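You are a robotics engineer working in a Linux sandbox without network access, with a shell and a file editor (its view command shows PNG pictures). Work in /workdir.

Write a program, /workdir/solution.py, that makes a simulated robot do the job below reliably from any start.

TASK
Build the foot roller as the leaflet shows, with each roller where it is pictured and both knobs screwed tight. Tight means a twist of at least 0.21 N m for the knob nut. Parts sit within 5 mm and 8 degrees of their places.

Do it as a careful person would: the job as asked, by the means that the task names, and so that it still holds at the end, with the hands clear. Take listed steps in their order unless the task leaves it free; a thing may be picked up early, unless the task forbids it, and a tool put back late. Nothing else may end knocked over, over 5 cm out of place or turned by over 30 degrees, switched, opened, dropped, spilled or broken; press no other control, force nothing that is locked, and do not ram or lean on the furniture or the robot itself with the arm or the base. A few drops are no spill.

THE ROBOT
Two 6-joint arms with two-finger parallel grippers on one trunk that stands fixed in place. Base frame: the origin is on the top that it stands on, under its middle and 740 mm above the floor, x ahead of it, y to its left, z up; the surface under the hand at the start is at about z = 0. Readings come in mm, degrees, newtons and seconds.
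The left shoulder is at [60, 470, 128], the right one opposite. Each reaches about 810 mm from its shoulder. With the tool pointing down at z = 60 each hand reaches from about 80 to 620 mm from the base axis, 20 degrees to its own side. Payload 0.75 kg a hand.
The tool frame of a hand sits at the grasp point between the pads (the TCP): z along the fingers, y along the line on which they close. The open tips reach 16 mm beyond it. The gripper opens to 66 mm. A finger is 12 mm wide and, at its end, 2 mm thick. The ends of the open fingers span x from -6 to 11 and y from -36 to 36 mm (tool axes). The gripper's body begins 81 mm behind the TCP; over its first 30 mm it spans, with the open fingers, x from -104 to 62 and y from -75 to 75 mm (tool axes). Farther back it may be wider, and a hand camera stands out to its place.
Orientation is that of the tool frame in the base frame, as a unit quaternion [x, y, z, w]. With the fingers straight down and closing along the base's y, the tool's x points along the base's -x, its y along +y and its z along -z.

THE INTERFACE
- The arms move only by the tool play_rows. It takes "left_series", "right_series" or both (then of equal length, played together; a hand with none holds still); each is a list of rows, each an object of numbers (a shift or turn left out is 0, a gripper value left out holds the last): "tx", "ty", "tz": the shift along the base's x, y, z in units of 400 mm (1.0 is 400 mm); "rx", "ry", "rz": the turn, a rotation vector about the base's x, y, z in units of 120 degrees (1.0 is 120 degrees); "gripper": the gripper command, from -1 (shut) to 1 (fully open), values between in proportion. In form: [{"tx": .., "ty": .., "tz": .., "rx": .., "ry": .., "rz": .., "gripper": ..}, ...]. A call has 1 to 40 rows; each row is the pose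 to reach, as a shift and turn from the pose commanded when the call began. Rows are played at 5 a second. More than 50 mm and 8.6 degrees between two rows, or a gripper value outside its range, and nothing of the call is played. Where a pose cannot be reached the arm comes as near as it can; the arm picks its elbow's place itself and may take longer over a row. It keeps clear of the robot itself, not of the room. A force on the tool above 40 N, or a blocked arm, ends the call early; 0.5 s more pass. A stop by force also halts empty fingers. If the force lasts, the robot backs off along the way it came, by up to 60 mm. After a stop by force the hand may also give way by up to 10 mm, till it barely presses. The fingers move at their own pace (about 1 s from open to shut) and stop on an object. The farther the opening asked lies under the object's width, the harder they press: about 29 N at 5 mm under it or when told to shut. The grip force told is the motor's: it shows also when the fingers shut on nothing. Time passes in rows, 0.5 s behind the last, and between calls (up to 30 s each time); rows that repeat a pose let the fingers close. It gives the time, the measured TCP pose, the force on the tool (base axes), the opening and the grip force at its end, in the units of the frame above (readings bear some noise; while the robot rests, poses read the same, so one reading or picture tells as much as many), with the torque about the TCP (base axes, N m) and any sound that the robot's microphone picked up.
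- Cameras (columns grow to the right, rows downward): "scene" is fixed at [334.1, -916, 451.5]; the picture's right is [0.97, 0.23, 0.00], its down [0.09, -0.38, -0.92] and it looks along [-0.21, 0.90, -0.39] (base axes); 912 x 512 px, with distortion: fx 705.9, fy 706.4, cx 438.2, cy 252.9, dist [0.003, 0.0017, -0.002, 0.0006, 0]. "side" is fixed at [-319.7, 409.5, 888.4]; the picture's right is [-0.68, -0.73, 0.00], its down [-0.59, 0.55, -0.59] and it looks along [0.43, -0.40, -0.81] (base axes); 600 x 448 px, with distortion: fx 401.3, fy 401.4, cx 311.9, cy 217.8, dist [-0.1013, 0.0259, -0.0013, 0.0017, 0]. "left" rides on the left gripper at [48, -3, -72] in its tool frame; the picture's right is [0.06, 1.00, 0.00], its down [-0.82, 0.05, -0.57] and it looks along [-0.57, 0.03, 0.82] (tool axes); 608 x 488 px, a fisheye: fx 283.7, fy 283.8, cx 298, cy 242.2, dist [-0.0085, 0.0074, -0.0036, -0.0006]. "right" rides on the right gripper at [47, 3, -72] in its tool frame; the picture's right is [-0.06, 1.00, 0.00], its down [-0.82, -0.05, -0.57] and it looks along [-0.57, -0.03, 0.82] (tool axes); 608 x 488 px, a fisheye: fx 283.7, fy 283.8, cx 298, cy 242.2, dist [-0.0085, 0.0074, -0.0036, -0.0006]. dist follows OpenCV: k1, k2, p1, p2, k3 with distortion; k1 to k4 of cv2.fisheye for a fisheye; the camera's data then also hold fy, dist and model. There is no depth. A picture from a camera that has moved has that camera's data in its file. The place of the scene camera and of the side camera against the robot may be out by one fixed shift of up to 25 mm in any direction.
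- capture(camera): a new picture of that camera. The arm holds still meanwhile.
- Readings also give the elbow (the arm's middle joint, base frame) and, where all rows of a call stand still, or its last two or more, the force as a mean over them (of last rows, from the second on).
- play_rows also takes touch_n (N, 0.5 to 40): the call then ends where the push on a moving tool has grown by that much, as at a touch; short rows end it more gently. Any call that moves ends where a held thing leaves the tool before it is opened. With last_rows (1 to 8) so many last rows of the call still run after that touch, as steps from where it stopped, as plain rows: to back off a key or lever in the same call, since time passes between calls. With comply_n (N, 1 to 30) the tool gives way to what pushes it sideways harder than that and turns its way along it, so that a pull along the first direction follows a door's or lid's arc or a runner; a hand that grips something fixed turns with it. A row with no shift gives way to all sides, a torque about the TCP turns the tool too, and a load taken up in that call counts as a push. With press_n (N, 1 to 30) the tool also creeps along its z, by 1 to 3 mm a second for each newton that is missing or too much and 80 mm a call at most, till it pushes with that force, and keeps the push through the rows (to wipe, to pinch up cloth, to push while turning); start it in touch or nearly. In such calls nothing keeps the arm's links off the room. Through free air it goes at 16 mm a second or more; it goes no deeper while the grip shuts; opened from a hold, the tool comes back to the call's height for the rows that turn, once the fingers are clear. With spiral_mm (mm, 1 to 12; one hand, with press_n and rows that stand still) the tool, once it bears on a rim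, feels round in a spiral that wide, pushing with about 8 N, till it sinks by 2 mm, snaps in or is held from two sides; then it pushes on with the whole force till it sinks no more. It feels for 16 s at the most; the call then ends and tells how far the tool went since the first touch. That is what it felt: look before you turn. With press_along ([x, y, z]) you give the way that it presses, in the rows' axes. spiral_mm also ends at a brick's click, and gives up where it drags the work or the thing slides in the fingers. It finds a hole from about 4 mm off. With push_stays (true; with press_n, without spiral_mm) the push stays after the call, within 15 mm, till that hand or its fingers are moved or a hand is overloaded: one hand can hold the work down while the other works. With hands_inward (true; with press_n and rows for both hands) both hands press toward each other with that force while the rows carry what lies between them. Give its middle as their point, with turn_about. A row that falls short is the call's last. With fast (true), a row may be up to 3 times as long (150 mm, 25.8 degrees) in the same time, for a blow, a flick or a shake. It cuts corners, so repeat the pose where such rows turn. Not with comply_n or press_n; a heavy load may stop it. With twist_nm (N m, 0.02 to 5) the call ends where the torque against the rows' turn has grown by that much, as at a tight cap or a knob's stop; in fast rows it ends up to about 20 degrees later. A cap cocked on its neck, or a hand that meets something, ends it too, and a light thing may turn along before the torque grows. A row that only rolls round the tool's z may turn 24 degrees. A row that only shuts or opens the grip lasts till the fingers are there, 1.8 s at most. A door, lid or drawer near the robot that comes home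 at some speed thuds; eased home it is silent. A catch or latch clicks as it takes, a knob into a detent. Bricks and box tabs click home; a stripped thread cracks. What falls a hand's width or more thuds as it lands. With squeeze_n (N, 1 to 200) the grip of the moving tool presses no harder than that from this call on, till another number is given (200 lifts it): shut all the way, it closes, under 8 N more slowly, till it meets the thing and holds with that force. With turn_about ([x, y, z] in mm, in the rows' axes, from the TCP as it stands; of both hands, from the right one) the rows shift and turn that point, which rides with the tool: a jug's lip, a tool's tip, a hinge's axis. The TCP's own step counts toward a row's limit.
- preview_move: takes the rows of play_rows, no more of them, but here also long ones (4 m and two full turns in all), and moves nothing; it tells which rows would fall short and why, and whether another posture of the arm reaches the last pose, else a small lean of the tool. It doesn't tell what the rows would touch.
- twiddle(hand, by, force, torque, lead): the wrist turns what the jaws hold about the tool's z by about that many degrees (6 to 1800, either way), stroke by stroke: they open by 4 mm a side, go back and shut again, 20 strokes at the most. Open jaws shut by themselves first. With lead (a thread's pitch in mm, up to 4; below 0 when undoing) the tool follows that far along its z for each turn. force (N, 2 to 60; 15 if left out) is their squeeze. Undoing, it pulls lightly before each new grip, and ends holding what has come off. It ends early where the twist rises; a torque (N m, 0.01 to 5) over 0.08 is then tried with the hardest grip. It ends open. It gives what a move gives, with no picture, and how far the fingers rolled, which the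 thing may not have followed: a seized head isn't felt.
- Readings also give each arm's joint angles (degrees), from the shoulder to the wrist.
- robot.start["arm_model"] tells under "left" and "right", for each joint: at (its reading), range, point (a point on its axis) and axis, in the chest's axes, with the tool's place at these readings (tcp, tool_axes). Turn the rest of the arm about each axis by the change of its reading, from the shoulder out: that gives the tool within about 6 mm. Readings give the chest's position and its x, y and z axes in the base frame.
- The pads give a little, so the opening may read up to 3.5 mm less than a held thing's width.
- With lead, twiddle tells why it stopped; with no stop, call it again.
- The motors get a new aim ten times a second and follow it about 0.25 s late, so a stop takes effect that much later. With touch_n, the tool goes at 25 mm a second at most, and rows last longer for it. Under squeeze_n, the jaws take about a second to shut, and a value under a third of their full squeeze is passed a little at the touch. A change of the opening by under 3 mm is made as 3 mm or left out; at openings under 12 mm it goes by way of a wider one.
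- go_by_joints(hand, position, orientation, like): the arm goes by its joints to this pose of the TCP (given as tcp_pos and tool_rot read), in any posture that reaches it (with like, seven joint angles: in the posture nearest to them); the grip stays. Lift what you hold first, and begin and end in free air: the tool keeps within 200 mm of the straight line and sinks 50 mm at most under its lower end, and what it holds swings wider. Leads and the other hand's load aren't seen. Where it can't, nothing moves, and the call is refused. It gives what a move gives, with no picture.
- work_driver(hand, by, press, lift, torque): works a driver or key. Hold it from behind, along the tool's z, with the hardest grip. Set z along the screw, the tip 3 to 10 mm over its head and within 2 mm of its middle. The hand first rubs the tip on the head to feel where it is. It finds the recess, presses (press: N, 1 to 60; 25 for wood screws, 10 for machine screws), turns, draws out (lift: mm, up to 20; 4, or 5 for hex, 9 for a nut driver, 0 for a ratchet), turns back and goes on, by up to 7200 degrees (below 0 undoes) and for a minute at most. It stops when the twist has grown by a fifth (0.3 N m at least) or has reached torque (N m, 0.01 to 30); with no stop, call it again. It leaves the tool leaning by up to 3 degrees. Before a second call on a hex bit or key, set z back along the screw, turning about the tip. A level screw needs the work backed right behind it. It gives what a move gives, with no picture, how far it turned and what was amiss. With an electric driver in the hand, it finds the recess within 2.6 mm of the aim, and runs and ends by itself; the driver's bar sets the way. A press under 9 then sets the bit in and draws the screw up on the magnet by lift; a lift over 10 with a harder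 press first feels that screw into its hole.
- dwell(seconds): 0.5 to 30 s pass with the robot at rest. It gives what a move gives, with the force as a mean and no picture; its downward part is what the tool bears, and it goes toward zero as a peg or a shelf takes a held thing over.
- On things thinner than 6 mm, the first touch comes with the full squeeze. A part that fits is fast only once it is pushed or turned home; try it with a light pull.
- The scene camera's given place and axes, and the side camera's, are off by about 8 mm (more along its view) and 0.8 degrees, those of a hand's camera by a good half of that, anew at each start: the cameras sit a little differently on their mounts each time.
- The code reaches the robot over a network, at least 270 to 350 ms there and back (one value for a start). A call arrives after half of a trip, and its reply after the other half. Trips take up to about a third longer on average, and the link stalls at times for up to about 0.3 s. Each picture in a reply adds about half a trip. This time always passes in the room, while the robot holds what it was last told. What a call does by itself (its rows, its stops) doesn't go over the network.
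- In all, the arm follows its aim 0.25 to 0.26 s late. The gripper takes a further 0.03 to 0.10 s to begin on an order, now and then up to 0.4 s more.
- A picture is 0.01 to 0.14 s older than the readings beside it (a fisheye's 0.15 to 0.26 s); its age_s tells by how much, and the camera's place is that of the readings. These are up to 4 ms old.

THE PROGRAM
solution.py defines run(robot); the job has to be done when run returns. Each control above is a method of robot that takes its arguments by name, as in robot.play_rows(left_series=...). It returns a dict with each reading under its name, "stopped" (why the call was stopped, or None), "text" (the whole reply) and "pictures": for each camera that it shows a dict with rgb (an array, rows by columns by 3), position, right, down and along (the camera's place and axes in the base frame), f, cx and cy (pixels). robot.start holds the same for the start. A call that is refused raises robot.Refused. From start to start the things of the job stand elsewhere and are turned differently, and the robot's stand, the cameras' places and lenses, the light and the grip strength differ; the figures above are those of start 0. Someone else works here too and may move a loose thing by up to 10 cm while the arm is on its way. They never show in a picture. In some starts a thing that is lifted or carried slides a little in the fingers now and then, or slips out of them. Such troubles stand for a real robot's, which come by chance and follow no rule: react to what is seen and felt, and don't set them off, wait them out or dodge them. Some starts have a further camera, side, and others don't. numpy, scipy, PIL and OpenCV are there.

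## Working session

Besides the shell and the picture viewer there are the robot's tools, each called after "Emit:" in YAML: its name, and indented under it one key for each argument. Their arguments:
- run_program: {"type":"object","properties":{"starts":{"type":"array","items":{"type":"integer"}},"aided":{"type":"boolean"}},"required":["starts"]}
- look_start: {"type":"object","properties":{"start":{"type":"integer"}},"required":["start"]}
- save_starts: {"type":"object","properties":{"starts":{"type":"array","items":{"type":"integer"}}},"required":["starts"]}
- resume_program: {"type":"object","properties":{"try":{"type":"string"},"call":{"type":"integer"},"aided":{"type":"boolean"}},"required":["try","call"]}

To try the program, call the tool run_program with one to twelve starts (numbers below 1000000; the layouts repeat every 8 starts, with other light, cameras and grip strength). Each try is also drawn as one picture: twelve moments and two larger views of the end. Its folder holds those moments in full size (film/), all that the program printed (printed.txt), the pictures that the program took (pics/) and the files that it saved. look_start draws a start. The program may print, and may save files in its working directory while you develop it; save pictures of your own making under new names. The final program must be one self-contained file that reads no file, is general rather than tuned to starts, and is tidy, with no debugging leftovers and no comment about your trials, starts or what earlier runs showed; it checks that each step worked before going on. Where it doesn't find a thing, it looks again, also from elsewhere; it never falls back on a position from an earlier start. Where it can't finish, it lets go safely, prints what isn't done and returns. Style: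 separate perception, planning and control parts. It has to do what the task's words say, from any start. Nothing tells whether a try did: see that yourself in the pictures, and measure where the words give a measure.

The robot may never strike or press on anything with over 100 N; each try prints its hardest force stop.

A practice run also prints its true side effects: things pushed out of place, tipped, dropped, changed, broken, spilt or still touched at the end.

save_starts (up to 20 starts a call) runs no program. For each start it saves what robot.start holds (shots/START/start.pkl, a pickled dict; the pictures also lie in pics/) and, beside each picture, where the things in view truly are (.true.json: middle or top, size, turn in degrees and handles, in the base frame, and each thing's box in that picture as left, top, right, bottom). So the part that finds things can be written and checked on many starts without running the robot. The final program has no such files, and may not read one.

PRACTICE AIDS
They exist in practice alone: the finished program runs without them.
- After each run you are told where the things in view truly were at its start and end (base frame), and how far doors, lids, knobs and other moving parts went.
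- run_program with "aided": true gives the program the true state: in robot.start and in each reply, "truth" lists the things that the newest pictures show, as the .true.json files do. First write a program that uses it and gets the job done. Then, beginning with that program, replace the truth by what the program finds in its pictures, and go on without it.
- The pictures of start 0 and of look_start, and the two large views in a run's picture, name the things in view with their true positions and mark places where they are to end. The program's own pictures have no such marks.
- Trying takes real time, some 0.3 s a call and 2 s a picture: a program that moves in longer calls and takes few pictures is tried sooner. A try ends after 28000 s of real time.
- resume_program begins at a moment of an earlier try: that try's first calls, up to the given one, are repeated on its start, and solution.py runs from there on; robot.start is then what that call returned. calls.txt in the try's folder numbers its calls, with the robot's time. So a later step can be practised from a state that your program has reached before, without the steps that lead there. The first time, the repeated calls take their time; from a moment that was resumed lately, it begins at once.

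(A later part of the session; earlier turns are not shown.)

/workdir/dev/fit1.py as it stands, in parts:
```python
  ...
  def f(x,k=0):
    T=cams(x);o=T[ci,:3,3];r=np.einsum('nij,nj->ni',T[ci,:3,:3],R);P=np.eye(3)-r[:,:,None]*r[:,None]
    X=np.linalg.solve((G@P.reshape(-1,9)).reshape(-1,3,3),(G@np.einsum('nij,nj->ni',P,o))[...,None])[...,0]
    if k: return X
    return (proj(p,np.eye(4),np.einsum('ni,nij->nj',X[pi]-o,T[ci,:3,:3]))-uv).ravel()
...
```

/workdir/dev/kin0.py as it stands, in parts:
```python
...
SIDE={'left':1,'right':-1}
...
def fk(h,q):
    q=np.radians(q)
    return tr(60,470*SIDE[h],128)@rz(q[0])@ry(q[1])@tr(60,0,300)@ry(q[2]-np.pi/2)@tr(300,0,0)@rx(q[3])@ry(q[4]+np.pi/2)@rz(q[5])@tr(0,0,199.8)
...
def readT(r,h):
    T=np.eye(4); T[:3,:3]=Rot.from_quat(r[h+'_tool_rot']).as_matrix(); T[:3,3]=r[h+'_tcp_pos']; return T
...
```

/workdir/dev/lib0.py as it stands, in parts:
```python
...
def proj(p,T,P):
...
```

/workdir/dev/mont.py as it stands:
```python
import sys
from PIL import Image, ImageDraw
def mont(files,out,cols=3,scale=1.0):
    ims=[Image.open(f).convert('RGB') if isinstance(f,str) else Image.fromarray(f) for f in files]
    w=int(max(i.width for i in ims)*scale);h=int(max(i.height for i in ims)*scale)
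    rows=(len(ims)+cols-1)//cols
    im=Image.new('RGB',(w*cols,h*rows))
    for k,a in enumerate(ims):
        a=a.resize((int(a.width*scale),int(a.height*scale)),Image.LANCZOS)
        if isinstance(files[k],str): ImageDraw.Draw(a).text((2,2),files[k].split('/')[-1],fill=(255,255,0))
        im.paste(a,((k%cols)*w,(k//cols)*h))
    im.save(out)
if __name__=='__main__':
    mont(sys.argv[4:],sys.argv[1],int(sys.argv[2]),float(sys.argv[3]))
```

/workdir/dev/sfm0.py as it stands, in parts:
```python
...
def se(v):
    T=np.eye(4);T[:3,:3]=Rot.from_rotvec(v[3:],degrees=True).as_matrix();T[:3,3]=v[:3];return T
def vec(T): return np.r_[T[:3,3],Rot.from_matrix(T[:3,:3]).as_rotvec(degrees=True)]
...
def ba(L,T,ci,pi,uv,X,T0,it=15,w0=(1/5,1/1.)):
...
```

View /tmp/m.png

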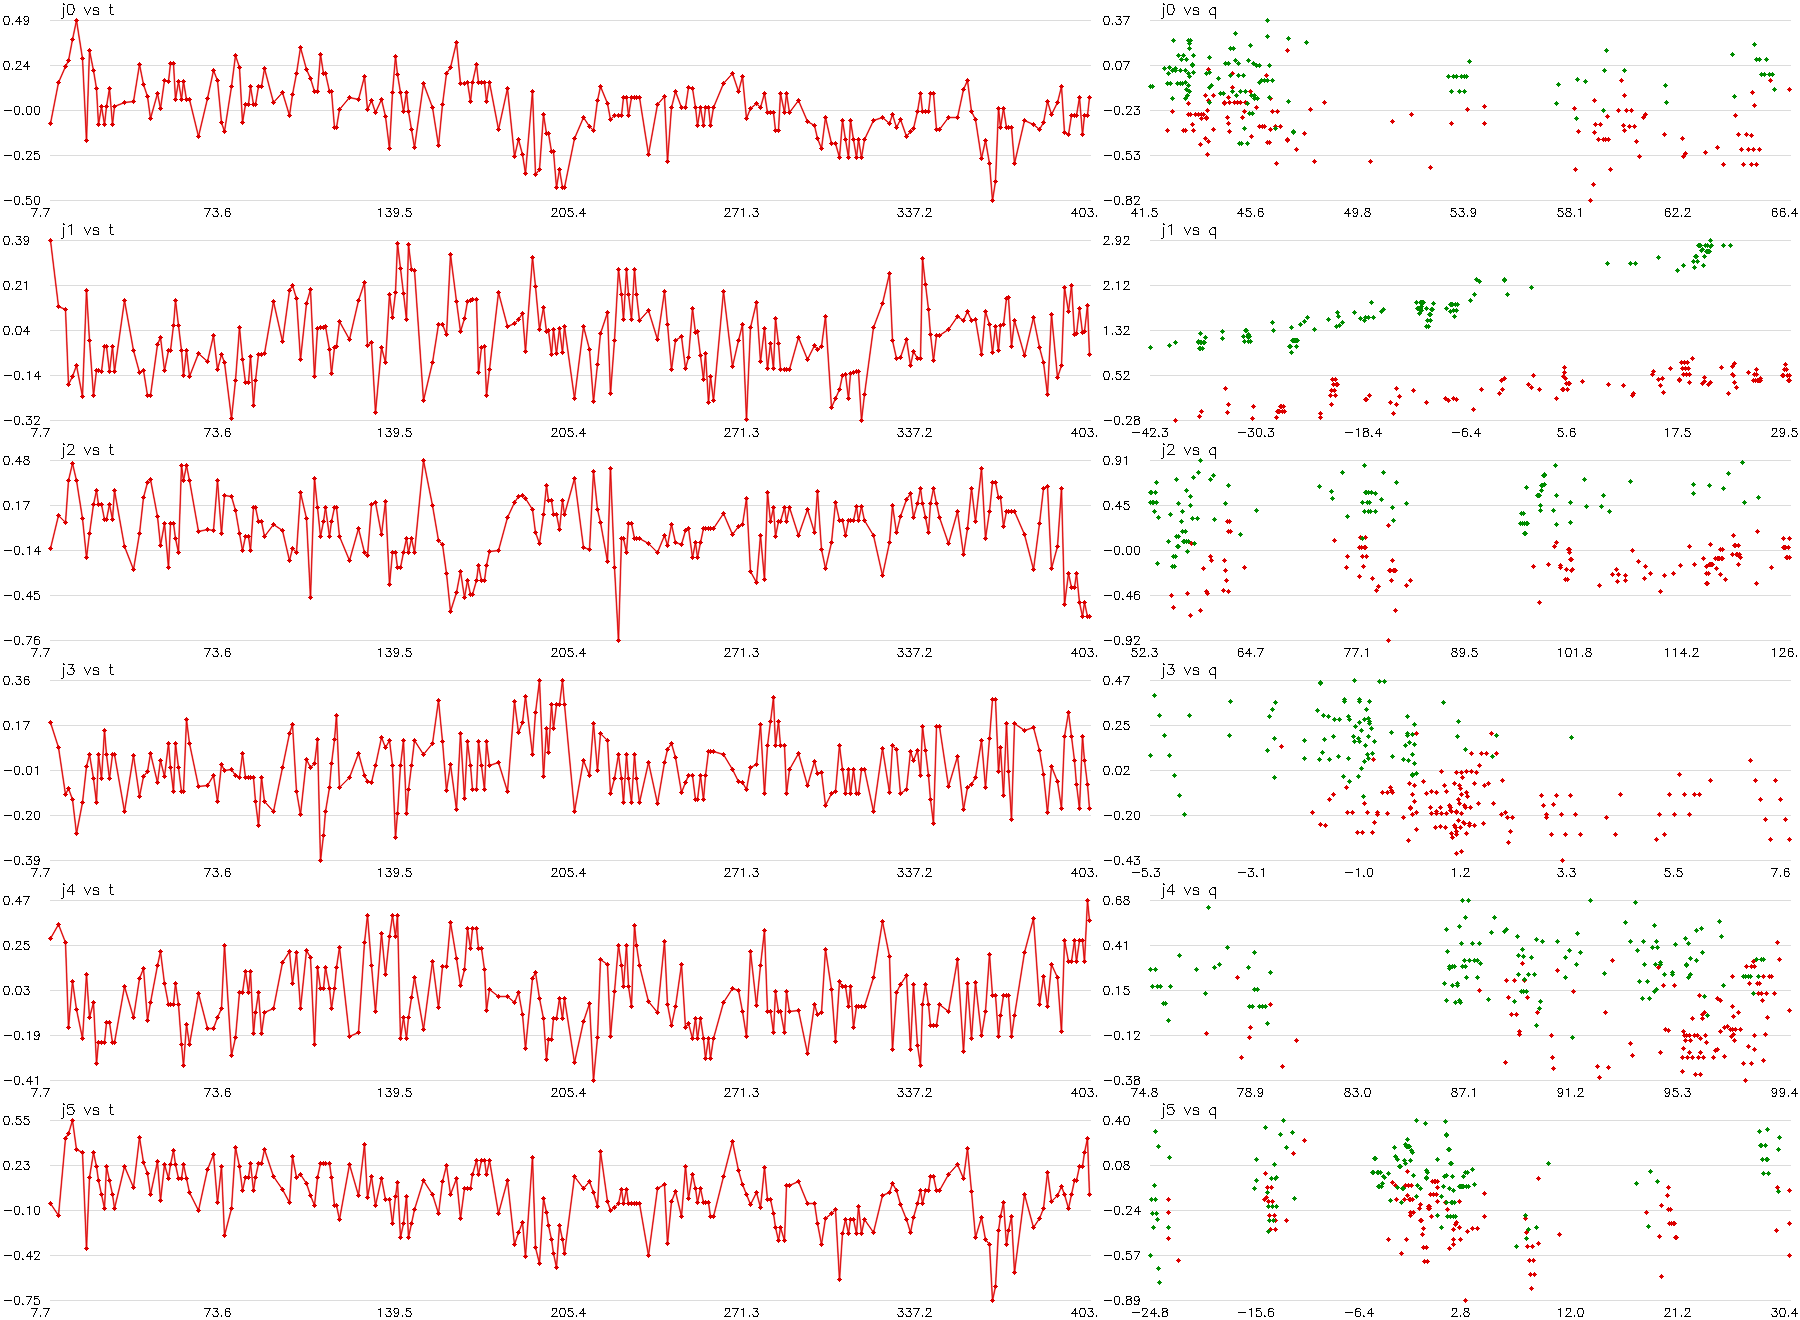

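```bash
cd /workdir/dev; cat > fr2.py <<'E'
from kin0 import *
np.set_printoptions(precision=2,suppress=True,linewidth=200,floatmode='fixed',sign=' ')
log=pickle.load(open(f'../runs/004_start5/log.pkl','rb'));h='right'
tag=np.array([e[0] for e in log]);C=np.array([e[1][h][0] for e in log]);M=np.array([e[1][h][2] for e in log]);N=np.array([e[1][h][1] for e in log])
for i in list(range(13,25))+list(range(35,47)): print(tag[i][:4],M[i]-M[i-1],N[i]-N[i-1],(fk(h,N[i])-fk(h,C[i]))[:3,3])
print((M-N).mean(0),(M-N).std(0))
D=np.array([(fk(h,a)-fk(h,b))[:3,3] for a,b in zip(M,N)]);print(D.mean(0),D.std(0))
print(np.round(M[tag=='creep'][:32,0],1))
from sfm0 import *
S=pickle.load(open('../runs/003_start0/sfm.pkl','rb'));L=S['L']
V=np.array([vec(np.linalg.inv(readT(e['r'],h))@S['C'][i]) for i,e in enumerate(L) if e['h']==h]); X0=se(V.mean(0))
V=np.array([vec(np.linalg.inv(readT(e['r'],h))@S['C'][i]@np.linalg.inv(X0)) for i,e in enumerate(L) if e['h']==h]);print(V[2:56].std(0),V[56:].std(0))
E
python3 fr2.py
```

```text
smal [-0.40  2.40  1.60  0.70 -0.60  0.70] [-0.44  2.42  1.61  0.71 -0.67  0.78] [-0.91 -0.91  0.55]
cree [-0.20  0.20  0.20  0.00 -0.40  0.00] [-0.19  0.12  0.22  0.01 -0.34  0.04] [-0.19 -1.12 -0.18]
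cree [-0.30  0.10  0.00  0.30  0.00  0.00] [-0.21  0.17  0.01  0.29 -0.01 -0.01] [-0.26 -0.83  0.09]
cree [ 0.00  0.10  0.10  0.00 -0.10  0.00] [-0.11  0.16  0.04  0.04 -0.08 -0.13] [ 0.07 -0.83  0.16]
cree [-0.20  0.20  0.00  0.30 -0.10  0.00] [-0.09  0.09  0.04  0.14 -0.05  0.13] [ 0.00 -0.63  0.53]
cree [ 0.00  0.10  0.10  0.00  0.00  0.40] [-0.11  0.02  0.09  0.11 -0.15  0.27] [ 0.13 -0.53  0.90]
cree [ 0.00  0.00  0.20  0.00 -0.10  0.00] [ 0.09  0.10  0.17 -0.06 -0.03  0.24] [-0.43 -0.83  0.47]
cree [-0.30  0.20  0.00  0.20 -0.20  0.00] [-0.31  0.17  0.07  0.27 -0.17 -0.12] [ 0.10 -0.63  0.44]
cree [ 0.00  0.00  0.30  0.10 -0.10  0.00] [-0.05 -0.00  0.31  0.04 -0.20  0.02] [-0.36 -1.12 -0.30]
big [ -0.80  42.20 -66.60  -5.70  17.30  14.30] [ -0.72  42.12 -66.50  -5.67  17.33  14.24] [-0.23  0.56 -6.00]
hold [ 0.00  0.00  0.00  0.00  0.00  0.00] [-0.00  0.03 -0.04  0.00  0.00 -0.04] [-0.13  0.66 -6.00]
hold [ 0.00  0.00 -0.10  0.00  0.10  0.00] [-0.01  0.02 -0.05  0.00  0.03 -0.01] [-0.03  0.66 -5.90]
smal [-0.30  2.70  1.10  0.60  0.90  0.70] [-0.26  2.72  1.29  0.59  0.90  0.71] [ 0.34  1.56 -2.43]
cree [ 0.00  0.10  0.40  0.00  0.10  0.20] [-0.02  0.22  0.19 -0.01  0.22  0.19] [-0.34  1.33 -3.76]
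cree [-0.10  0.20  0.10  0.00  0.10  0.20] [-0.03  0.15  0.06 -0.02  0.04  0.23] [-0.21  1.70 -4.00]
cree [-0.30  0.20  0.00  0.30  0.20  0.00] [-0.29  0.20  0.01  0.28  0.30 -0.06] [ 0.22  0.78 -4.25]
cree [ 0.00  0.00  0.00  0.00  0.00  0.00] [-0.17 -0.04  0.15  0.09 -0.15 -0.01] [ 1.05  0.76 -3.40]
cree [-0.20  0.00  0.70  0.00 -0.10  0.10] [-0.07  0.01  0.68 -0.01 -0.06  0.14] [-0.01 -0.36 -5.46]
cree [ 0.00  0.00  0.00  0.10  0.00  0.20] [-0.03 -0.05  0.13  0.12 -0.11  0.23] [-0.06  0.51 -4.42]
cree [-0.20  0.20  0.20  0.40  0.30  0.00] [-0.18  0.32 -0.05  0.27  0.48  0.09] [-0.52 -0.01 -5.29]
cree [-0.10  0.00  0.00  0.00  0.00  0.00] [-0.08 -0.03  0.06  0.10 -0.07  0.03] [-0.16  0.58 -4.16]
big [ 20.70 -39.50  34.90  -1.30  -1.90  31.20] [ 20.60 -39.47  34.84  -1.39  -1.86  31.14] [ 3.67  1.56 -7.84]
hold [ 0.00 -0.10  0.10  0.00  0.00  0.00] [ 0.02 -0.03  0.05  0.00 -0.02  0.02] [ 3.47  1.46 -7.94]
hold [ 0.00  0.00  0.00  0.00  0.00  0.00] [ 0.01 -0.03  0.03  0.00 -0.00  0.01] [ 3.37  1.36 -7.94]
[ 0.00  0.10 -0.11 -0.00  0.04 -0.04] [ 0.05  0.05  0.07  0.06  0.06  0.06]
[ 0.23  0.28 -0.08] [ 0.23  0.21  0.32]
[ 45.40  45.10  45.10  44.90  44.90  44.90  44.60  44.60  43.30  43.20  42.90  42.90  42.70  42.70  42.50  42.40  65.70  65.60  65.60  65.40  65.30  65.30  65.20  65.20  45.10  44.90  44.80  44.60
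  44.50  44.20  44.10  44.10]
[ 0.18  0.15  0.18  0.05  0.05  0.04] [ 0.60  0.73  0.29  0.08  0.07  0.06]
```

```bash
mkdir -p /workdir/src; cd /workdir/src; cat > a_geometry.py <<'E'
"""Builds the foot roller: axles, rollers, top cheek and knob nuts, in the leaflet's order.

Lengths are in mm and angles in degrees.  Poses are 4 x 4 matrices in the base frame.
"""
import itertools
from dataclasses import dataclass, field

import cv2
import numpy as np
from scipy import ndimage, sparse
from scipy.sparse.csgraph import connected_components
from scipy.spatial.transform import Rotation

# ======================================================================================
# Geometry
# ======================================================================================

UP = np.array([0.0, 0.0, 1.0])
inv = np.linalg.inv
norm = np.linalg.norm


def shift(x, y, z):
    pose = np.eye(4)
    pose[:3, 3] = x, y, z
    return pose


def turn(axis, angle):
    """Turn about the x, y or z axis (0, 1 or 2)."""
    c, s = np.cos(np.radians(angle)), np.sin(np.radians(angle))
    i, j = (axis + 1) % 3, (axis + 2) % 3
    pose = np.eye(4)
    pose[i, i], pose[i, j], pose[j, i], pose[j, j] = c, -s, s, c
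    return pose


def from_vector(v):
    """Pose from a shift and a rotation vector."""
    pose = shift(*v[:3])
    pose[:3, :3] = cv2.Rodrigues(np.radians(np.asarray(v[3:6], float)))[0]
    return pose


def difference(a, b):
    """Shift and rotation vector, in base axes, that lead from pose a to pose b."""
    spin = Rotation.from_matrix(b[:3, :3] @ a[:3, :3].T).as_rotvec(degrees=True)
    return np.r_[b[:3, 3] - a[:3, 3], spin]


def moved(pose, v):
    """The pose after a shift and a turn about its own origin, both in base axes."""
    out = from_vector(v)
    out[:3, :3] = out[:3, :3] @ pose[:3, :3]
    out[:3, 3] += pose[:3, 3]
    return out


def raised(pose, height):
    return shift(0, 0, height) @ pose


def apply(pose, points):
    return np.asarray(points, float) @ pose[:3, :3].T + pose[:3, 3]


def unit(v):
    v = np.asarray(v, float)
    return v / (norm(v, axis=-1, keepdims=True) + 1e-12)


def wrap(angle, period=360.0):
    return (angle + period / 2) % period - period / 2


def heading(v):
    return np.degrees(np.arctan2(v[1], v[0]))


def angle_between(a, b):
    return np.degrees(np.arccos(np.clip(unit(a) @ unit(b), -1, 1)))


def standing(x, y, yaw=0.0, z=0.0):
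    return shift(x, y, z) @ turn(2, yaw)


def swing(a, b):
    """Rotation vector of the shortest turn that takes direction a to direction b."""
    return unit(np.cross(a, b)) * angle_between(a, b)


# ======================================================================================
# Arm kinematics
# ======================================================================================

HANDS = ("left", "right")
UPPER_ARM, ELBOW_OFFSET, FOREARM, HAND_LENGTH = 300.0, 60.0, 300.0, 199.8
JOINT_AXES = (2, 1, 1, 0, 1, 2)
JOINT_LOW = np.array([-172.0, -100.0, 16.0, -170.0, -102.0, -172.0])
JOINT_HIGH = np.array([172.0, 67.0, 175.0, 170.0, 123.5, 172.0])


class Kinematics:
    """One arm, as its readings describe it and as it truly is.

    The errors are a small shift and turn before each of the six joints and before the camera.
    """

    def __init__(self, shoulder, mount):
        self.shoulder = np.asarray(shoulder, float)
        self.mount = mount
        self.links = [shift(*shoulder), np.eye(4), shift(ELBOW_OFFSET, 0, UPPER_ARM) @ turn(1, -90),
                      shift(FOREARM, 0, 0), np.eye(4), turn(1, 90)]
        self.spread = np.tile([0.4, 0.4, 0.4, 0.12, 0.12, 0.12], (7, 1))
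        self.spread[range(6), np.add(JOINT_AXES, 3)] = 1.5, 0.7, 0.7, 3.5, 2.5, 4.0
        self.spread[6] = 6.0, 6.0, 6.0, 0.35, 0.35, 0.35
        self.set_errors(np.zeros((7, 6)))

    def set_errors(self, errors):
        self.errors = errors
        self.true_links = [link @ from_vector(e) for link, e in zip(self.links, errors)]
        self.true_mount = self.mount @ from_vector(errors[6])

    @staticmethod
    def _chain(links, q):
        pose, joints = np.eye(4), []
        for link, axis, angle in zip(links, JOINT_AXES, q):
            joints.append(pose @ link)
            pose = joints[-1] @ turn(axis, angle)
        return joints, pose @ shift(0, 0, HAND_LENGTH)

    def read_tool(self, q):
        return self._chain(self.links, q)[1]

    def tool(self, q):
        return self._chain(self.true_links, q)[1]

    def camera(self, q):
        return self.tool(q) @ self.true_mount

    def frames(self, q):
        """True poses of the six joints and of the camera."""
        joints, tool = self._chain(self.true_links, q)
        return joints + [tool @ self.true_mount]

    def jacobian(self, q, point):
        """Shift of a point that rides on the tool, and the tool's turn, per degree of each joint."""
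        joints = self.frames(q)[:6]
        axes = np.array([f[:3, a] for f, a in zip(joints, JOINT_AXES)])
        levers = point - np.array([f[:3, 3] for f in joints])
        return np.c_[np.radians(np.cross(axes, levers)), axes].T

    def error_jacobian(self, q):
        """Shift and turn of the camera per unit of each error."""
        frames = self.frames(q)
        out = np.zeros((6, 7, 6))
        for k, f in enumerate(frames):
            out[:3, k, :3] = out[3:, k, 3:] = f[:3, :3]
            out[:3, k, 3:] = np.radians(np.cross(f[:3, :3].T, frames[6][:3, 3] - f[:3, 3])).T
        return out.reshape(6, -1)

    def read_joints(self, pose):
        """Joint angles at which the tool reads as this pose; None if it is out of reach."""
        wrist = pose[:3, 3] - HAND_LENGTH * pose[:3, 2] - self.shoulder
        span, upper = norm(wrist), np.hypot(UPPER_ARM, ELBOW_OFFSET)
        if not 20 < span < upper + FOREARM:
            return None
        bend = np.arctan2(ELBOW_OFFSET, UPPER_ARM)
        lift = np.arccos((upper ** 2 + span ** 2 - FOREARM ** 2) / (2 * upper * span))
        fold = np.arccos((upper ** 2 + FOREARM ** 2 - span ** 2) / (2 * upper * FOREARM))
        arm = np.degrees([np.arctan2(wrist[1], wrist[0]),
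                          np.arctan2(norm(wrist[:2]), wrist[2]) - lift - bend, np.pi - fold + bend])
        rest = (turn(2, arm[0]) @ turn(1, arm[1] + arm[2] - 90)).T @ pose
        roll = heading([-rest[2, 2], rest[1, 2]])
        pitch = np.degrees(np.arccos(np.clip(rest[0, 2], -1, 1)))
        rest = (turn(0, roll) @ turn(1, pitch + 90)).T @ rest
        return np.r_[arm, roll, pitch, heading(rest[:2, 0])]

    def joints(self, pose, rounds=3):
        """Joint angles that truly put the tool at this pose; None if it is out of reach."""
        offsets = self.errors[range(6), np.add(JOINT_AXES, 3)]
        aim = pose
        for k in range(rounds):
            q = self.read_joints(aim)
            if q is None:
                return None
            q = q - offsets
            if k < rounds - 1:
                aim = aim @ inv(self.tool(q)) @ pose
        return q


def pointing_down(point, yaw, lean=0.0, roll=0.0):
    """Tool pose with the camera looking toward yaw and the fingers leaning that way by lean."""
    return shift(*point) @ turn(2, yaw) @ turn(0, roll) @ turn(1, 180 - lean)


E
cat > b_camera.py <<'E'
# ======================================================================================
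# Perception: pictures
# ======================================================================================


class View:
    """A picture from a hand camera, with the arm's joint angles at which it was taken."""

    def __init__(self, picture, hand, kinematics, opening):
        self.rgb = np.ascontiguousarray(picture["rgb"])
        self.focal = np.array([picture["f"], picture["fy"]])
        self.centre = np.array([picture["cx"], picture["cy"]])
        self.lens = np.r_[np.asarray(picture["dist"], float)[::-1], 1.0]
        self.hand, self.kinematics, self.opening = hand, kinematics, opening
        self.q = kinematics.read_joints(stated_camera(picture) @ inv(kinematics.mount))
        self.update()

    def update(self):
        self.pose = self.kinematics.camera(self.q)
        self.tool = self.kinematics.tool(self.q)

    @property
    def eye(self):
        return self.pose[:3, 3]

    def project_local(self, p):
        radius = np.hypot(p[..., 0], p[..., 1]) + 1e-12
        angle = np.arctan2(radius, p[..., 2])
        scale = angle * np.polyval(self.lens, np.minimum(angle, 1.5) ** 2) / radius
        return p[..., :2] * scale[..., None] * self.focal + self.centre

    def project(self, points):
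        return self.project_local((np.asarray(points, float) - self.eye) @ self.pose[:3, :3])

    def local_rays(self, pixels):
        flat = (np.asarray(pixels, float) - self.centre) / self.focal
        angle = bent = norm(flat, axis=-1, keepdims=True) + 1e-12
        for _ in range(5):
            angle = bent / np.polyval(self.lens, angle ** 2)
        return np.concatenate([flat / bent * np.sin(angle), np.cos(angle)], axis=-1)

    def rays(self, pixels):
        return self.local_rays(pixels) @ self.pose[:3, :3].T

    def on_level(self, pixels, z):
        """Where the rays through these pixels meet the level plane at height z."""
        rays = self.rays(pixels)
        return self.eye + rays * (z - self.eye[2]) / np.minimum(rays[..., 2:], -1e-3)


def stated_camera(picture):
    left, _, right = np.linalg.svd(np.array([picture[k] for k in ("right", "down", "along")]).T)
    pose = shift(*picture["position"])
    pose[:3, :3] = left @ right
    return pose


def stated_tool(reply, hand):
    pose = shift(*reply[hand + "_tcp_pos"])
    pose[:3, :3] = Rotation.from_quat(reply[hand + "_tool_rot"]).as_matrix()
    return pose


def make_kinematics(start, hand):
    model = start["arm_model"][hand]
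    shoulder = np.add(model["point"][1], np.round(start["chest position"]))
    tool = stated_tool(start, hand)
    return Kinematics(shoulder, inv(tool) @ stated_camera(start["pictures"][hand]))


E
cat > c_calib.py <<'E'
# ======================================================================================
# Perception: calibration of both arms from their own pictures
# ======================================================================================


class Calibration:
    """Fits the arms' errors so that picture features seen from many poses meet in space."""

    PIXEL_NOISE = 0.35

    def __init__(self, kinematics):
        self.kinematics = kinematics
        self.sift = cv2.SIFT_create(1500, contrastThreshold=0.015, enable_precise_upscale=True)
        self.views, self.features, self.matches = [], [], {}
        self.residual = np.inf

    def add(self, view):
        grey = cv2.cvtColor(view.rgb, cv2.COLOR_RGB2GRAY)
        free = cv2.erode(view.free.astype(np.uint8), np.ones((15, 15), np.uint8))
        keys, codes = self.sift.detectAndCompute(grey, free)
        small = [k for k, key in enumerate(keys) if key.size < 12]
        if len(small) < 30:
            return
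        pixels = np.array([keys[k].pt for k in small])
        codes = np.sqrt(codes[small] / codes[small].sum(1, keepdims=True))
        self.views.append(view)
        self.features.append((pixels, view.local_rays(pixels), codes))
        last = len(self.views) - 1
        for other in range(last):
            self._match(last, other)

    def _match(self, i, j):
        likeness = self.features[i][2] @ self.features[j][2].T
        rows, best = np.arange(len(likeness)), likeness.argmax(1)
        mutual, first = likeness.argmax(0)[best] == rows, likeness[rows, best]
        likeness[rows, best] = 0
        a = np.flatnonzero(mutual & (1 - first < 0.62 * (1 - likeness.max(1))))
        if len(a) >= 8:
            self.matches[i, j] = a, best[a]

    def _pair_misses(self, i, j, a, b):
        """How far, in pixels, matched rays are from meeting, and whether they meet in front."""
        one, two = self.views[i], self.views[j]
        u = self.features[i][1][a] @ one.pose[:3, :3].T
        v = self.features[j][1][b] @ two.pose[:3, :3].T
        base = unit(two.eye - one.eye)
        side_u, side_v = np.cross(base, u), np.cross(base, v)
        miss = np.abs((side_u * v).sum(1)) / np.hypot(norm(side_u, axis=1), norm(side_v, axis=1))
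        spread = np.arccos(v @ base) - np.arccos(u @ base)
        return np.maximum(miss, -spread) * one.focal[0]

    def _tracks(self, gate, across):
        """Observations (view, point, ray) of features that at least three views share."""
        first = np.cumsum([0] + [len(f[0]) for f in self.features])
        pairs = [np.zeros((2, 0), int)]
        for (i, j), (a, b) in self.matches.items():
            if across or self.views[i].hand == self.views[j].hand:
                good = self._pair_misses(i, j, a, b) < gate
                pairs.append(np.array([first[i] + a[good], first[j] + b[good]]))
        pairs = np.concatenate(pairs, axis=1)
        graph = sparse.coo_matrix((np.ones(pairs.shape[1]), pairs), (first[-1], first[-1]))
        label = connected_components(graph, directed=False)[1]
        view = np.repeat(np.arange(len(self.views)), np.diff(first))
        size = np.bincount(label)
        distinct = np.bincount(np.unique(label * len(self.views) + view) // len(self.views))
        keep = ((size >= 3) & (distinct == size))[label]
        rays = np.concatenate([f[1] for f in self.features])
        return view[keep], np.unique(label[keep], return_inverse=True)[1], rays[keep]

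    def _step(self, view, point, local, trust, scale):
        """One Gauss-Newton step with the points eliminated; gives each observation's miss."""
        poses = np.array([v.pose for v in self.views])
        eyes, rays = poses[view, :3, 3], np.einsum("nij,nj->ni", poses[view, :3, :3], local)
        across = np.eye(3) - rays[:, :, None] * rays[:, None]
        gather = sparse.csr_matrix((np.ones(len(point)), (point, np.arange(len(point)))))
        focal, depth = self.views[0].focal[0], np.full(len(point), 400.0)
        for _ in range(3):
            blocks = across * (trust / depth ** 2)[:, None, None]
            solid = inv((gather @ blocks.reshape(-1, 9)).reshape(-1, 3, 3) + 1e-16 * np.eye(3))
            places = np.einsum("nij,nj->ni", solid, gather @ np.einsum("nij,nj->ni", blocks, eyes))
            levers = places[point] - eyes
            ahead = (levers * rays).sum(1)
            depth = np.clip(ahead, 120, 5000)
            gaps = np.einsum("nij,nj->ni", across, levers)
            miss = np.where(ahead > 120, norm(gaps, axis=1) * focal / depth, 300.0)
            trust = 1 / (1 + (miss / scale) ** 2) ** 2
        count = self.kinematics[HANDS[0]].errors.size
        chain = np.zeros((len(self.views), 6, 2, count))
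        for k, v in enumerate(self.views):
            chain[k, :, HANDS.index(v.hand)] = v.kinematics.error_jacobian(v.q)
        chain = chain.reshape(-1, 2 * count)
        spins = np.radians(np.cross(levers[:, None], np.eye(3))).transpose(0, 2, 1)
        slopes = across @ np.concatenate([np.broadcast_to(-np.eye(3), spins.shape), spins], axis=2)
        weight = (np.sqrt(trust) * focal / depth / max(self.PIXEL_NOISE, scale / 3))[:, None, None]
        rows = np.arange(len(point) + 1)
        by_view = sparse.bsr_matrix((slopes * weight, view, rows), (3 * len(point), 6 * len(poses)))
        by_point = sparse.bsr_matrix((across * weight, point, rows))
        solid = (gather @ (across * weight ** 2).reshape(-1, 9)).reshape(-1, 3, 3)
        diagonal = np.arange(len(solid) + 1)
        soft = sparse.bsr_matrix((inv(solid + 1e-9 * np.eye(3)), diagonal[:-1], diagonal))
        mixed, gaps = by_view.T @ by_point, (gaps * weight[:, 0]).ravel()
        matrix = (by_view.T @ by_view - mixed @ soft @ mixed.T).toarray()
        pull = by_view.T @ gaps - mixed @ (soft @ (by_point.T @ gaps))
        # Each view may also lie a little beside what its readings tell.
        chain = np.c_[chain, np.eye(len(chain))]
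        spread = np.concatenate([self.kinematics[h].spread.ravel() for h in HANDS]
                                + [[0.15, 0.15, 0.15, 0.02, 0.02, 0.02]] * len(poses))
        errors = np.concatenate([self.kinematics[h].errors.ravel() for h in HANDS]
                                + [np.zeros(6 * len(poses))])
        errors = errors - np.linalg.solve(chain.T @ matrix @ chain + np.diag(spread ** -2.0),
                                          chain.T @ pull + errors / spread ** 2)
        for k, hand in enumerate(HANDS):
            self.kinematics[hand].set_errors(errors[k * count:(k + 1) * count].reshape(7, 6))
        for v in self.views:
            v.update()
        self.places = places
        return miss, trust

    def solve(self):
        """Fit from coarse to fine; True if the rays of both cameras then meet well."""
        for gate, scales in ((45, (20, 14, 10, 7, 5)), (10, (5, 3, 2)), (2.5, (2, 1.5, 1.2, 1.2))):
            view, point, local = self._tracks(gate, across=gate < 20)
            if len(view) < 200:
                return False
            trust = np.ones(len(view))
            for scale in scales:
                miss, trust = self._step(view, point, local, trust, scale)
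        hands = np.array([v.hand for v in self.views])[view]
        self.residual = [(np.sum(miss[hands == h] < 1), np.median(miss[hands == h])) for h in HANDS]
        return all(np.sum(miss[hands == h] < 1) > max(300, 0.5 * np.sum(hands == h)) for h in HANDS)


E
cd ../dev; cat > build.py <<'E'
import glob,sys,os
def source(extra=None,upto='z'):
    s=''.join(open(f).read() for f in sorted(glob.glob('/workdir/src/*.py')) if os.path.basename(f)[0]<=upto)
    return s+('\n\n'+open(extra).read() if extra else '')
if __name__=='__main__':
    s=source(*sys.argv[1:]).rstrip()+'\n'; compile(s,'s','exec'); open('/workdir/solution.py','w').write(s)
E
cat > S.py <<'E'
import os
os.environ['OMP_NUM_THREADS']=os.environ['OPENBLAS_NUM_THREADS']='1'
import build,pickle,json,time,sys,glob
_f=f'/tmp/_sol{os.getpid()%4}.py'
open(_f,'w').write(build.source())
exec(compile(build.source(),_f,'exec'))
from mont import mont
np.set_printoptions(precision=2,suppress=True,linewidth=200)
cv2.setNumThreads(1)
E
cat > t_cal.py <<'E'
from S import *
for st in (0,4):
    L=pickle.load(open(f'../runs/003_start{st}/log.pkl','rb')); start=pickle.load(open(f'../shots/{st}/start.pkl','rb'))
    L=[e for e in L if e['tag']=='rand']
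    free={h:np.max([e['p']['rgb'].max(2) for e in L if e['h']==h],0)>130 for h in HANDS}
    for sub in (L,L[0::3],L[1::3],L[2::3]):
        t=time.time()
        K={h:make_kinematics(start,h) for h in HANDS}; c=Calibration(K)
        for e in sub:
            v=View(e['p'],e['h'],K[e['h']],66); v.free=free[e['h']]; c.add(v)
        print(st,c.solve(),np.array(c.residual).ravel(),round(time.time()-t,1))
        if sub is L:
            K0=K; pickle.dump({h:K[h].errors for h in HANDS},open(f'err{st}.pkl','wb'))
            print(np.c_[K['left'].errors,K['right'].errors])
        for h,s in zip(HANDS,(1,-1)):
            q=K0[h].joints(pointing_down([170,0,150],-s*76)); 
            if sub is not L: print('   ',h,difference(K0[h].tool(q),K[h].tool(q)),difference(K0[h].true_mount,K[h].true_mount))
E
python3 t_cal.py
```

```text
0 True [9007.      0.33 7281.      0.33] 18.2
[[ 0.   -1.09 -0.07 -0.01  0.28 -0.43 -0.01  1.09  0.07  0.12 -0.28 -1.  ]
 [ 0.17 -0.5  -0.07  0.06 -0.43 -0.   -0.1   0.35  0.07 -0.04  0.27 -0.01]
 [-1.29 -0.5   0.29 -0.03  0.09 -0.02 -1.15  0.35  0.2  -0.04 -0.24  0.03]
 [-0.55 -0.5   0.14  0.75  0.07 -0.   -0.47  0.36  0.12  1.79  0.06  0.05]
 [-0.55  0.04 -0.08  0.   -0.91 -0.05 -0.46 -0.11 -0.27  0.    2.01  0.06]
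 [-0.07  0.04  0.03  0.02 -0.   -0.84 -0.23 -0.14 -0.02 -0.08 -0.01 -6.77]
 [-0.31  1.26 10.37  0.03  0.3   0.2   3.32  3.47 -3.55  0.07 -0.02 -0.09]]
0 True [2604.      0.27 2095.      0.27] 3.5
    left [ 0.93 -0.01  0.04  0.03  0.06  0.01] [ 0.16 -0.04  0.38  0.02 -0.01 -0.  ]
    right [ 0.89  0.02  0.3  -0.04  0.11 -0.07] [ 0.15 -0.03  0.38 -0.01 -0.01  0.  ]
0 True [4110.      0.25 2453.      0.27] 3.7
    left [-0.25  0.02  0.11 -0.01 -0.05  0.01] [ 0.23  0.02  0.53 -0.03  0.01 -0.  ]
    right [-0.02  0.12  0.14  0.   -0.05 -0.01] [-0.05  0.04  0.12 -0.03  0.   -0.  ]
0 True [3414.      0.27 2628.      0.26] 3.8
    left [ 0.39 -0.17  0.11  0.11 -0.02  0.01] [-0.11 -0.04 -0.23  0.02  0.02 -0.  ]
    right [ 0.56 -0.01  1.05  0.08  0.09 -0.02] [ 0.05  0.07  0.47 -0.   -0.   -0.  ]
4 True [6668.      0.41 6492.      0.37] 14.9
[[ 0.05 -1.75 -0.2   0.29 -0.01 -2.03  0.    1.75  0.21  0.02  0.02 -0.33]
 [ 0.32 -0.33 -0.2  -0.13  0.24 -0.01  0.18  0.21  0.21 -0.03 -0.11 -0.  ]
 [-0.63 -0.33  0.07 -0.01 -0.76  0.09  0.08  0.21 -0.01 -0.01 -0.04 -0.04]
 [-0.21 -0.32  0.08  5.61  0.01  0.13  0.2   0.2  -0.03  0.44 -0.01  0.09]
 [-0.21 -0.06  0.02  0.01  1.8   0.    0.22 -0.1  -0.53  0.    1.31 -0.06]
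 [-0.03 -0.06  0.02 -0.04  0.   -1.42 -0.33 -0.1  -0.    0.02  0.    0.95]
 [ 1.08  1.63  6.95  0.3   0.34  0.22  3.33  0.86  0.03 -0.07  0.27  0.18]]
4 True [1835.      0.32 2141.      0.27] 3.2
    left [ 0.33  0.25 -0.52  0.06  0.11  0.07] [ 0.02 -0.32 -0.78  0.02  0.02  0.  ]
    right [-0.36 -0.62  0.72  0.06  0.08  0.11] [ 0.04  0.04  0.73  0.03  0.03 -0.  ]
4 True [2698.      0.27 2314.      0.29] 3.6
    left [ 0.51 -0.26 -0.76 -0.1  -0.09 -0.01] [-0.18  0.18  0.18  0.01  0.03 -0.  ]
    right [ 0.67 -0.9  -0.75  0.02 -0.   -0.03] [-0.36  0.33 -0.05  0.05  0.05 -0.  ]
4 True [2706.      0.32 2746.      0.31] 3.7
    left [ 0.29 -0.51  0.81 -0.05 -0.03 -0.14] [-0.4   0.01  0.54 -0.04  0.02  0.  ]
    right [ 0.86 -1.1  -0.69 -0.04 -0.06 -0.17] [ 0.17 -0.   -0.64 -0.04 -0.05  0.  ]
```

```bash
cd /workdir/dev; cat > t_intr.py <<'E'
from sfm0 import *
import sfm0,io,contextlib
p=pickle.load(open('/workdir/shots/0/start.pkl','rb'))['pictures']['left']
for d in ('../runs/003_start0','../runs/003_start4'):
  S=pickle.load(open(d+'/sfm.pkl','rb'));L=S['L']
  for h in SIDE:
    use=np.array([e['tag'] in('rand','base','home','go') and e['h']==h for e in L])
    ok=(S['e']<1.5)&use[S['ci']]; cnt=np.bincount(S['pi'][ok],minlength=len(S['X'])); ok&=cnt[S['pi']]>=4
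    cu,ci=np.unique(S['ci'][ok],return_inverse=True);pu,pi=np.unique(S['pi'][ok],return_inverse=True);uv=S['uv'][ok]
    def f(x):
        q=dict(p);q['f']=p['f']*(1+x[0]/100);q['fy']=p['fy']*(1+x[0]/100);q['cx']=p['cx']+x[1];q['cy']=p['cy']+x[2];q['dist']=p['dist']+[x[3]/100,0,0,0]
        with contextlib.redirect_stdout(io.StringIO()):
            T,X,e=ba([{'p':q}],S['T'][cu],ci,pi,uv,S['X'][pu],S['T'][cu],3,(1/20,1/4))
        return (proj(q,np.eye(4),np.einsum('ni,nij->nj',X[pi]-T[ci,:3,3],T[ci,:3,:3]))-uv).ravel()
    r=f(np.zeros(4));J=np.array([f(.5*e)-r for e in np.eye(4)]).T/.5
    print(d,h,-np.linalg.lstsq(J,r,rcond=None)[0],r.std()*np.sqrt(np.diag(np.linalg.inv(J.T@J))),-np.linalg.lstsq(J[:,:3],r,rcond=None)[0])
E
python3 t_intr.py
```

```text
../runs/003_start0 left [ 0.04  0.22  0.4  -0.03] [0.03 0.14 0.15 0.01] [0.   0.19 0.36]
../runs/003_start0 right [ 0.18  0.31 -0.12 -0.08] [0.05 0.18 0.19 0.02] [ 0.09  0.51 -0.07]
../runs/003_start4 left [ 0.02  0.18  0.5  -0.01] [0.04 0.19 0.19 0.02] [0.01 0.18 0.49]
../runs/003_start4 right [ 0.15  0.38  0.38 -0.08] [0.05 0.17 0.18 0.02] [0.04 0.45 0.44]
```

```bash
cd /workdir/src; cat > m_arm.py <<'E'
# ======================================================================================
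# Control: one arm
# ======================================================================================

FULL_OPENING = 66.0


class Trouble(Exception):
    """A step did not work as planned."""


class Arm:
    """Moves a hand to true poses, allowing for the joints' sag and friction."""

    def __init__(self, robot, hand, kinematics):
        self.robot, self.hand, self.kinematics = robot, hand, kinematics
        self._read(robot.start)
        self.aim = self.q - self._sag_and_friction(self.q)[0]

    def _read(self, reply):
        self.reply = reply
        self.q = self.kinematics.read_joints(stated_tool(reply, self.hand))
        self.opening = reply[self.hand + "_opening"]
        self.force = np.array(reply[self.hand + "_force"])

    @property
    def pose(self):
        return self.kinematics.tool(self.q)

    @staticmethod
    def _sag_and_friction(q):
        """How far each joint hangs from its aim, and how far friction lets it trail either way."""
        slope = np.radians(q[1] + q[2] - 90)
        load = (0.64 * np.sin(np.radians(q[1] + 11.3)) + 0.39 * np.cos(slope)
                + 0.07 * np.cos(slope + np.radians(q[4])))
        return (np.array([0, 0.17 + 1.77 * load, 0.27, 0, 0.08, 0]),
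                np.array([0.17, 0.54 + 0.8 * abs(load), 0.36, 0.15, 0.2, 0.18]))

    def play(self, aims, opening=None, **options):
        start = self.kinematics.read_tool(self.aim)
        rows = []
        for aim in aims:
            step = difference(start, self.kinematics.read_tool(aim)) / np.repeat([400, 120], 3)
            rows.append(dict(zip(("tx", "ty", "tz", "rx", "ry", "rz"), map(float, step))))
            if opening is not None:
                rows[-1]["gripper"] = float(np.clip(2 * opening / FULL_OPENING - 1, -1, 1))
        self._read(self.robot.play_rows(**{self.hand + "_series": rows}, **options))
        self.aim = np.array(aims[-1])

    def follow(self, path, lead=0, rest=1, **options):
        """Play joint angles, one set a row, and learn from where the joints come to rest."""
        sag, friction = self._sag_and_friction(self.q)
        before = last = self.q
        slack = (self.aim - self.q + sag) / friction
        aims = []
        for q in path:
            slack = np.clip(slack + (q - last) / 0.03, -1, 1)
            if not aims:
                aims += [last - sag + friction * slack * 0.9] * lead
            sag, friction = self._sag_and_friction(q)
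            aims.append(q - sag + friction * slack)
            last = q
        aims += aims[-1:] * rest
        for k in range(0, len(aims), 40):
            self.play(aims[k:k + 40], **options)
            if self.reply["stopped"]:
                break
        sag, friction = self._sag_and_friction(self.q)
        if self.reply["stopped"]:
            self.aim = self.q - sag + friction * slack
            return False
        slid = (np.abs(self.q - before) > 0.12) & (np.abs(slack) == 1)
        self.aim += 0.7 * slid * (self.q - last)
        self.aim = np.clip(self.aim, self.q - sag - friction - 0.2, self.q - sag + friction + 0.2)
        return True

    def line(self, goal, step=25.0, start=None):
        """Joint angles along a straight line, easing in and out."""
        start = self.pose if start is None else start
        way = difference(start, goal)
        count = int(np.ceil(1.3 * max(norm(way[:3]) / step, norm(way[3:]) / 5.0, 1)))
        shares = np.arange(1, count + 1) / count
        shares -= 0.3 * np.sin(2 * np.pi * shares) / (2 * np.pi)
        path = [self.kinematics.joints(moved(start, way * s)) for s in shares]
        if any(q is None for q in path):
            raise Trouble("the way is out of reach")
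        return path

    def move(self, goal, step=25.0, **options):
        return self.follow(self.line(goal, step), **options)

    def settle(self, goal, point=(0, 0, 0), across=0.5, height=1.0, tilt=0.8, tries=10):
        """Bring a point of the tool to where the goal pose has it, moving as few joints as will do."""
        limits = np.array([across, across, height, tilt, tilt, 2 * tilt])
        for attempt in range(tries + 1):
            spot = apply(self.pose, point)
            miss = np.r_[apply(goal, point) - spot, difference(self.pose, goal)[3:]] / limits
            self.trace.append((attempt, miss * limits))
            if max(norm(miss[:2]), abs(miss[2]), norm(miss[3:5]), abs(miss[5])) < 1:
                return True
            if attempt < tries:
                slopes = self.kinematics.jacobian(self.q, spot) / limits[:, None]
                step = self._best_step(slopes, miss)
                before = self.q
                self.follow([self.q + step], rest=1)
                self.steps.append((step, self.q - before))
        return False

    trace, steps = [], []

    @staticmethod
    def _best_step(slopes, miss):
        """Joints stick and slip, so each either stays or makes a step that is worth its scatter."""
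        best, best_cost = np.zeros(6), np.inf
        for chosen in itertools.product((False, True), repeat=6):
            if any(chosen):
                part = slopes[:, chosen]
                step = np.linalg.lstsq(part, miss, rcond=None)[0]
                step = np.sign(step) * np.maximum(np.abs(step), 0.2)
                cost = np.sum((part @ step - miss) ** 2) + np.sum((0.1 * part) ** 2)
                if cost < best_cost:
                    best, best_cost = np.zeros(6), cost
                    best[list(chosen)] = step
        return best

    def grip(self, opening, **options):
        self.play([self.aim] * 2, opening, **options)

    def look(self):
        picture = self.robot.capture(camera=self.hand)["pictures"][self.hand]
        view = View(picture, self.hand, self.kinematics, self.opening)
        self.q = view.q
        self.picture = picture
        return view


E
cd ../dev; python3 - <<'E'
import pickle,numpy as np
s='ERR={'+','.join(f"{st}:{ {h:np.round(e,3).tolist() for h,e in pickle.load(open(f'err{st}.pkl','rb')).items()} }" for st in (0,4))+'}\n'
s+='''
LOG=[]
OUT=open('out.txt','w')
def say(*a): print(*a,file=OUT,flush=True)
def setup(robot):
    np.set_printoptions(precision=2,suppress=True,linewidth=200)
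    st=0 if abs(robot.start['left_tcp_pos'][0]-327)<3 else 4
    A={}
    for h in HANDS:
        K=make_kinematics(robot.start,h); K.set_errors(np.array(ERR[st][h])); A[h]=Arm(robot,h,K)
    return A['left'],A['right']
def snap(a,tag):
    v=a.look(); LOG.append(dict(tag=tag,h=a.hand,p=a.picture,opening=a.opening,truth=a.reply.get('truth'))); return v
def az(a,p): return heading(np.array(p[:2])-a.kinematics.shoulder[:2])
'''
open('exp_head.py','w').write(s)
E
cat exp_head.py - > /tmp/e.py <<'E'
def run(robot):
    L,R=setup(robot)
    say(robot.preview_move(left_series=[{'tz':.05}]))
    def view(a,target,yaw,lean,dist,tag,via=230):
        T=pointing_down([0,0,0],yaw,lean)
        d=unit(apply(T,[0,0,40])-apply(T,[48,0,-72])); T=shift(*(np.array(target)-d*dist-apply(T,[48,0,-72])))@T
        if via:
            U=a.pose.copy();U[2,3]=max(via,U[2,3]);a.move(U);U=T.copy();U[2,3]=max(via,U[2,3]);a.move(U)
        a.move(T,rest=3); snap(a,tag)
    R.move(pointing_down([260,-330,230],30))
    view(R,[166,-262,20],40,0,130,'knobbed'); view(R,[166,-262,20],50,25,130,'knobbed',0)
    view(R,[232,-293,20],10,25,140,'cheek',120); view(R,[232,-380,20],30,0,125,'cheek',120)
    view(R,[114,-348,40],140,0,130,'long',150); view(R,[114,-348,40],150,25,130,'long',0)
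    view(R,[163,-117,150],70,0,135,'stud');view(R,[163,-117,150],70,35,135,'stud',0);view(R,[163,-117,150],20,35,135,'stud',0)
    view(R,[163,-117,20],75,10,190,'frame',0)
    R.move(raised(R.pose,120));R.move(pointing_down([260,-330,230],30))
    for o in(50,37,32,12,0): R.grip(o);R.grip(o); snap(R,'fingers'); say(o,R.opening)
    view(L,[85,124,20],-85,0,125,'nut');view(L,[85,124,20],-85,22,130,'nut',0)
    view(L,[102,240,20],-60,0,125,'ribbed',150);view(L,[102,240,20],-100,22,130,'ribbed',0)
    view(L,[246,236,135],-50,0,130,'axle');view(L,[243,190,135],-20,35,135,'axle',0);view(L,[243,190,30],-15,25,190,'rack',0)
    L.move(raised(L.pose,130))
    rng=np.random.default_rng(0)
    for k in range(16):
        p=[rng.uniform(170,200),rng.uniform(-50,100),rng.uniform(215,225)]
        T=pointing_down(p,az(L,p)+rng.uniform(-40,40),10)
        L.move(raised(T,15)); L.move(T,lead=1,step=6)
        ok=L.settle(T,(0,0,20)); P=L.pose
        out=[]
        for d in(5,10,15):
            L.move(raised(P,-d),step=2.5,lead=1); out.append(apply(L.pose,[0,0,20])-apply(P,[0,0,20])+[0,0,d])
        say(ok,L.trace[-1],*out)
    pickle.dump((LOG,Arm.trace,Arm.steps),open('log.pkl','wb'))
E
python3 build.py /tmp/e.py
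```

```text
(no output)
```

Emit:
run_program:
  starts: [0]
  aided: true

```text
start 0: the program crashed; ended at 405 s after 221 calls; force stops 0; side effects: none; picture: runs/005_start0/film.png
truly, at the start (base frame, mm): roller frame middle [173.0, -23.0, 82.0], turned -96.0 degrees; axle middle [246.0, 236.0, 73.0], turned -93.0 degrees; axle middle [243.0, 190.0, 73.0], turned -93.0 degrees; axle middle [241.0, 144.0, 73.0], turned -93.0 degrees; ribbed roller middle [10.0, 141.0, 14.0], turned -88.0 degrees; knobbed roller middle [-3.0, -111.0, 14.0], turned -110.0 degrees; knobbed roller middle [82.0, -229.0, 14.0], turned -119.0 degrees; ribbed roller middle [102.0, 240.0, 14.0], turned -54.0 degrees; ribbed roller middle [170.0, 184.0, 14.0], turned -79.0 degrees; knobbed roller middle [92.0, -164.0, 14.0], turned -81.0 degrees; knobbed roller middle [166.0, -262.0, 14.0], turned -77.0 degrees; ribbed roller middle [164.0, 285.0, 14.0], turned -89.0 degrees; long roller middle [43.0, 339.0, 27.0], turned -101.0 degrees; long roller middle [114.0, -348.0, 27.0], turned -71.0 degrees; top cheek middle [232.0, -293.0, 10.0], turned -92.0 degrees; knob nut middle [85.0, 124.0, 13.0], turned -99.0 degrees
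truly, at the end (base frame, mm): roller frame middle [173.0, -23.0, 82.0], turned -96.0 degrees; axle middle [246.0, 236.0, 73.0], turned -93.0 degrees; axle middle [243.0, 190.0, 73.0], turned -93.0 degrees; axle middle [241.0, 144.0, 73.0], turned -93.0 degrees; ribbed roller middle [10.0, 141.0, 14.0], turned -88.0 degrees; knobbed roller middle [-3.0, -111.0, 14.0], turned -110.0 degrees; knobbed roller middle [82.0, -229.0, 14.0], turned -119.0 degrees; ribbed roller middle [102.0, 240.0, 14.0], turned -54.0 degrees; ribbed roller middle [170.0, 184.0, 14.0], turned -79.0 degrees; knobbed roller middle [92.0, -164.0, 14.0], turned -81.0 degrees; knobbed roller middle [166.0, -262.0, 14.0], turned -77.0 degrees; ribbed roller middle [164.0, 285.0, 14.0], turned -89.0 degrees; long roller middle [43.0, 339.0, 27.0], turned -101.0 degrees; long roller middle [114.0, -348.0, 27.0], turned -71.0 degrees; top cheek middle [232.0, -293.0, 10.0], turned -92.0 degrees; knob nut middle [85.0, 124.0, 13.0], turned -99.0 degrees
Traceback (most recent call last):
  File "solution.py", line 585, in run
    pickle.dump((LOG,Arm.trace,Arm.steps),open('log.pkl','wb'))
    ^^^^^^
NameError: name 'pickle' is not defined. Did you forget to import 'pickle'?
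```

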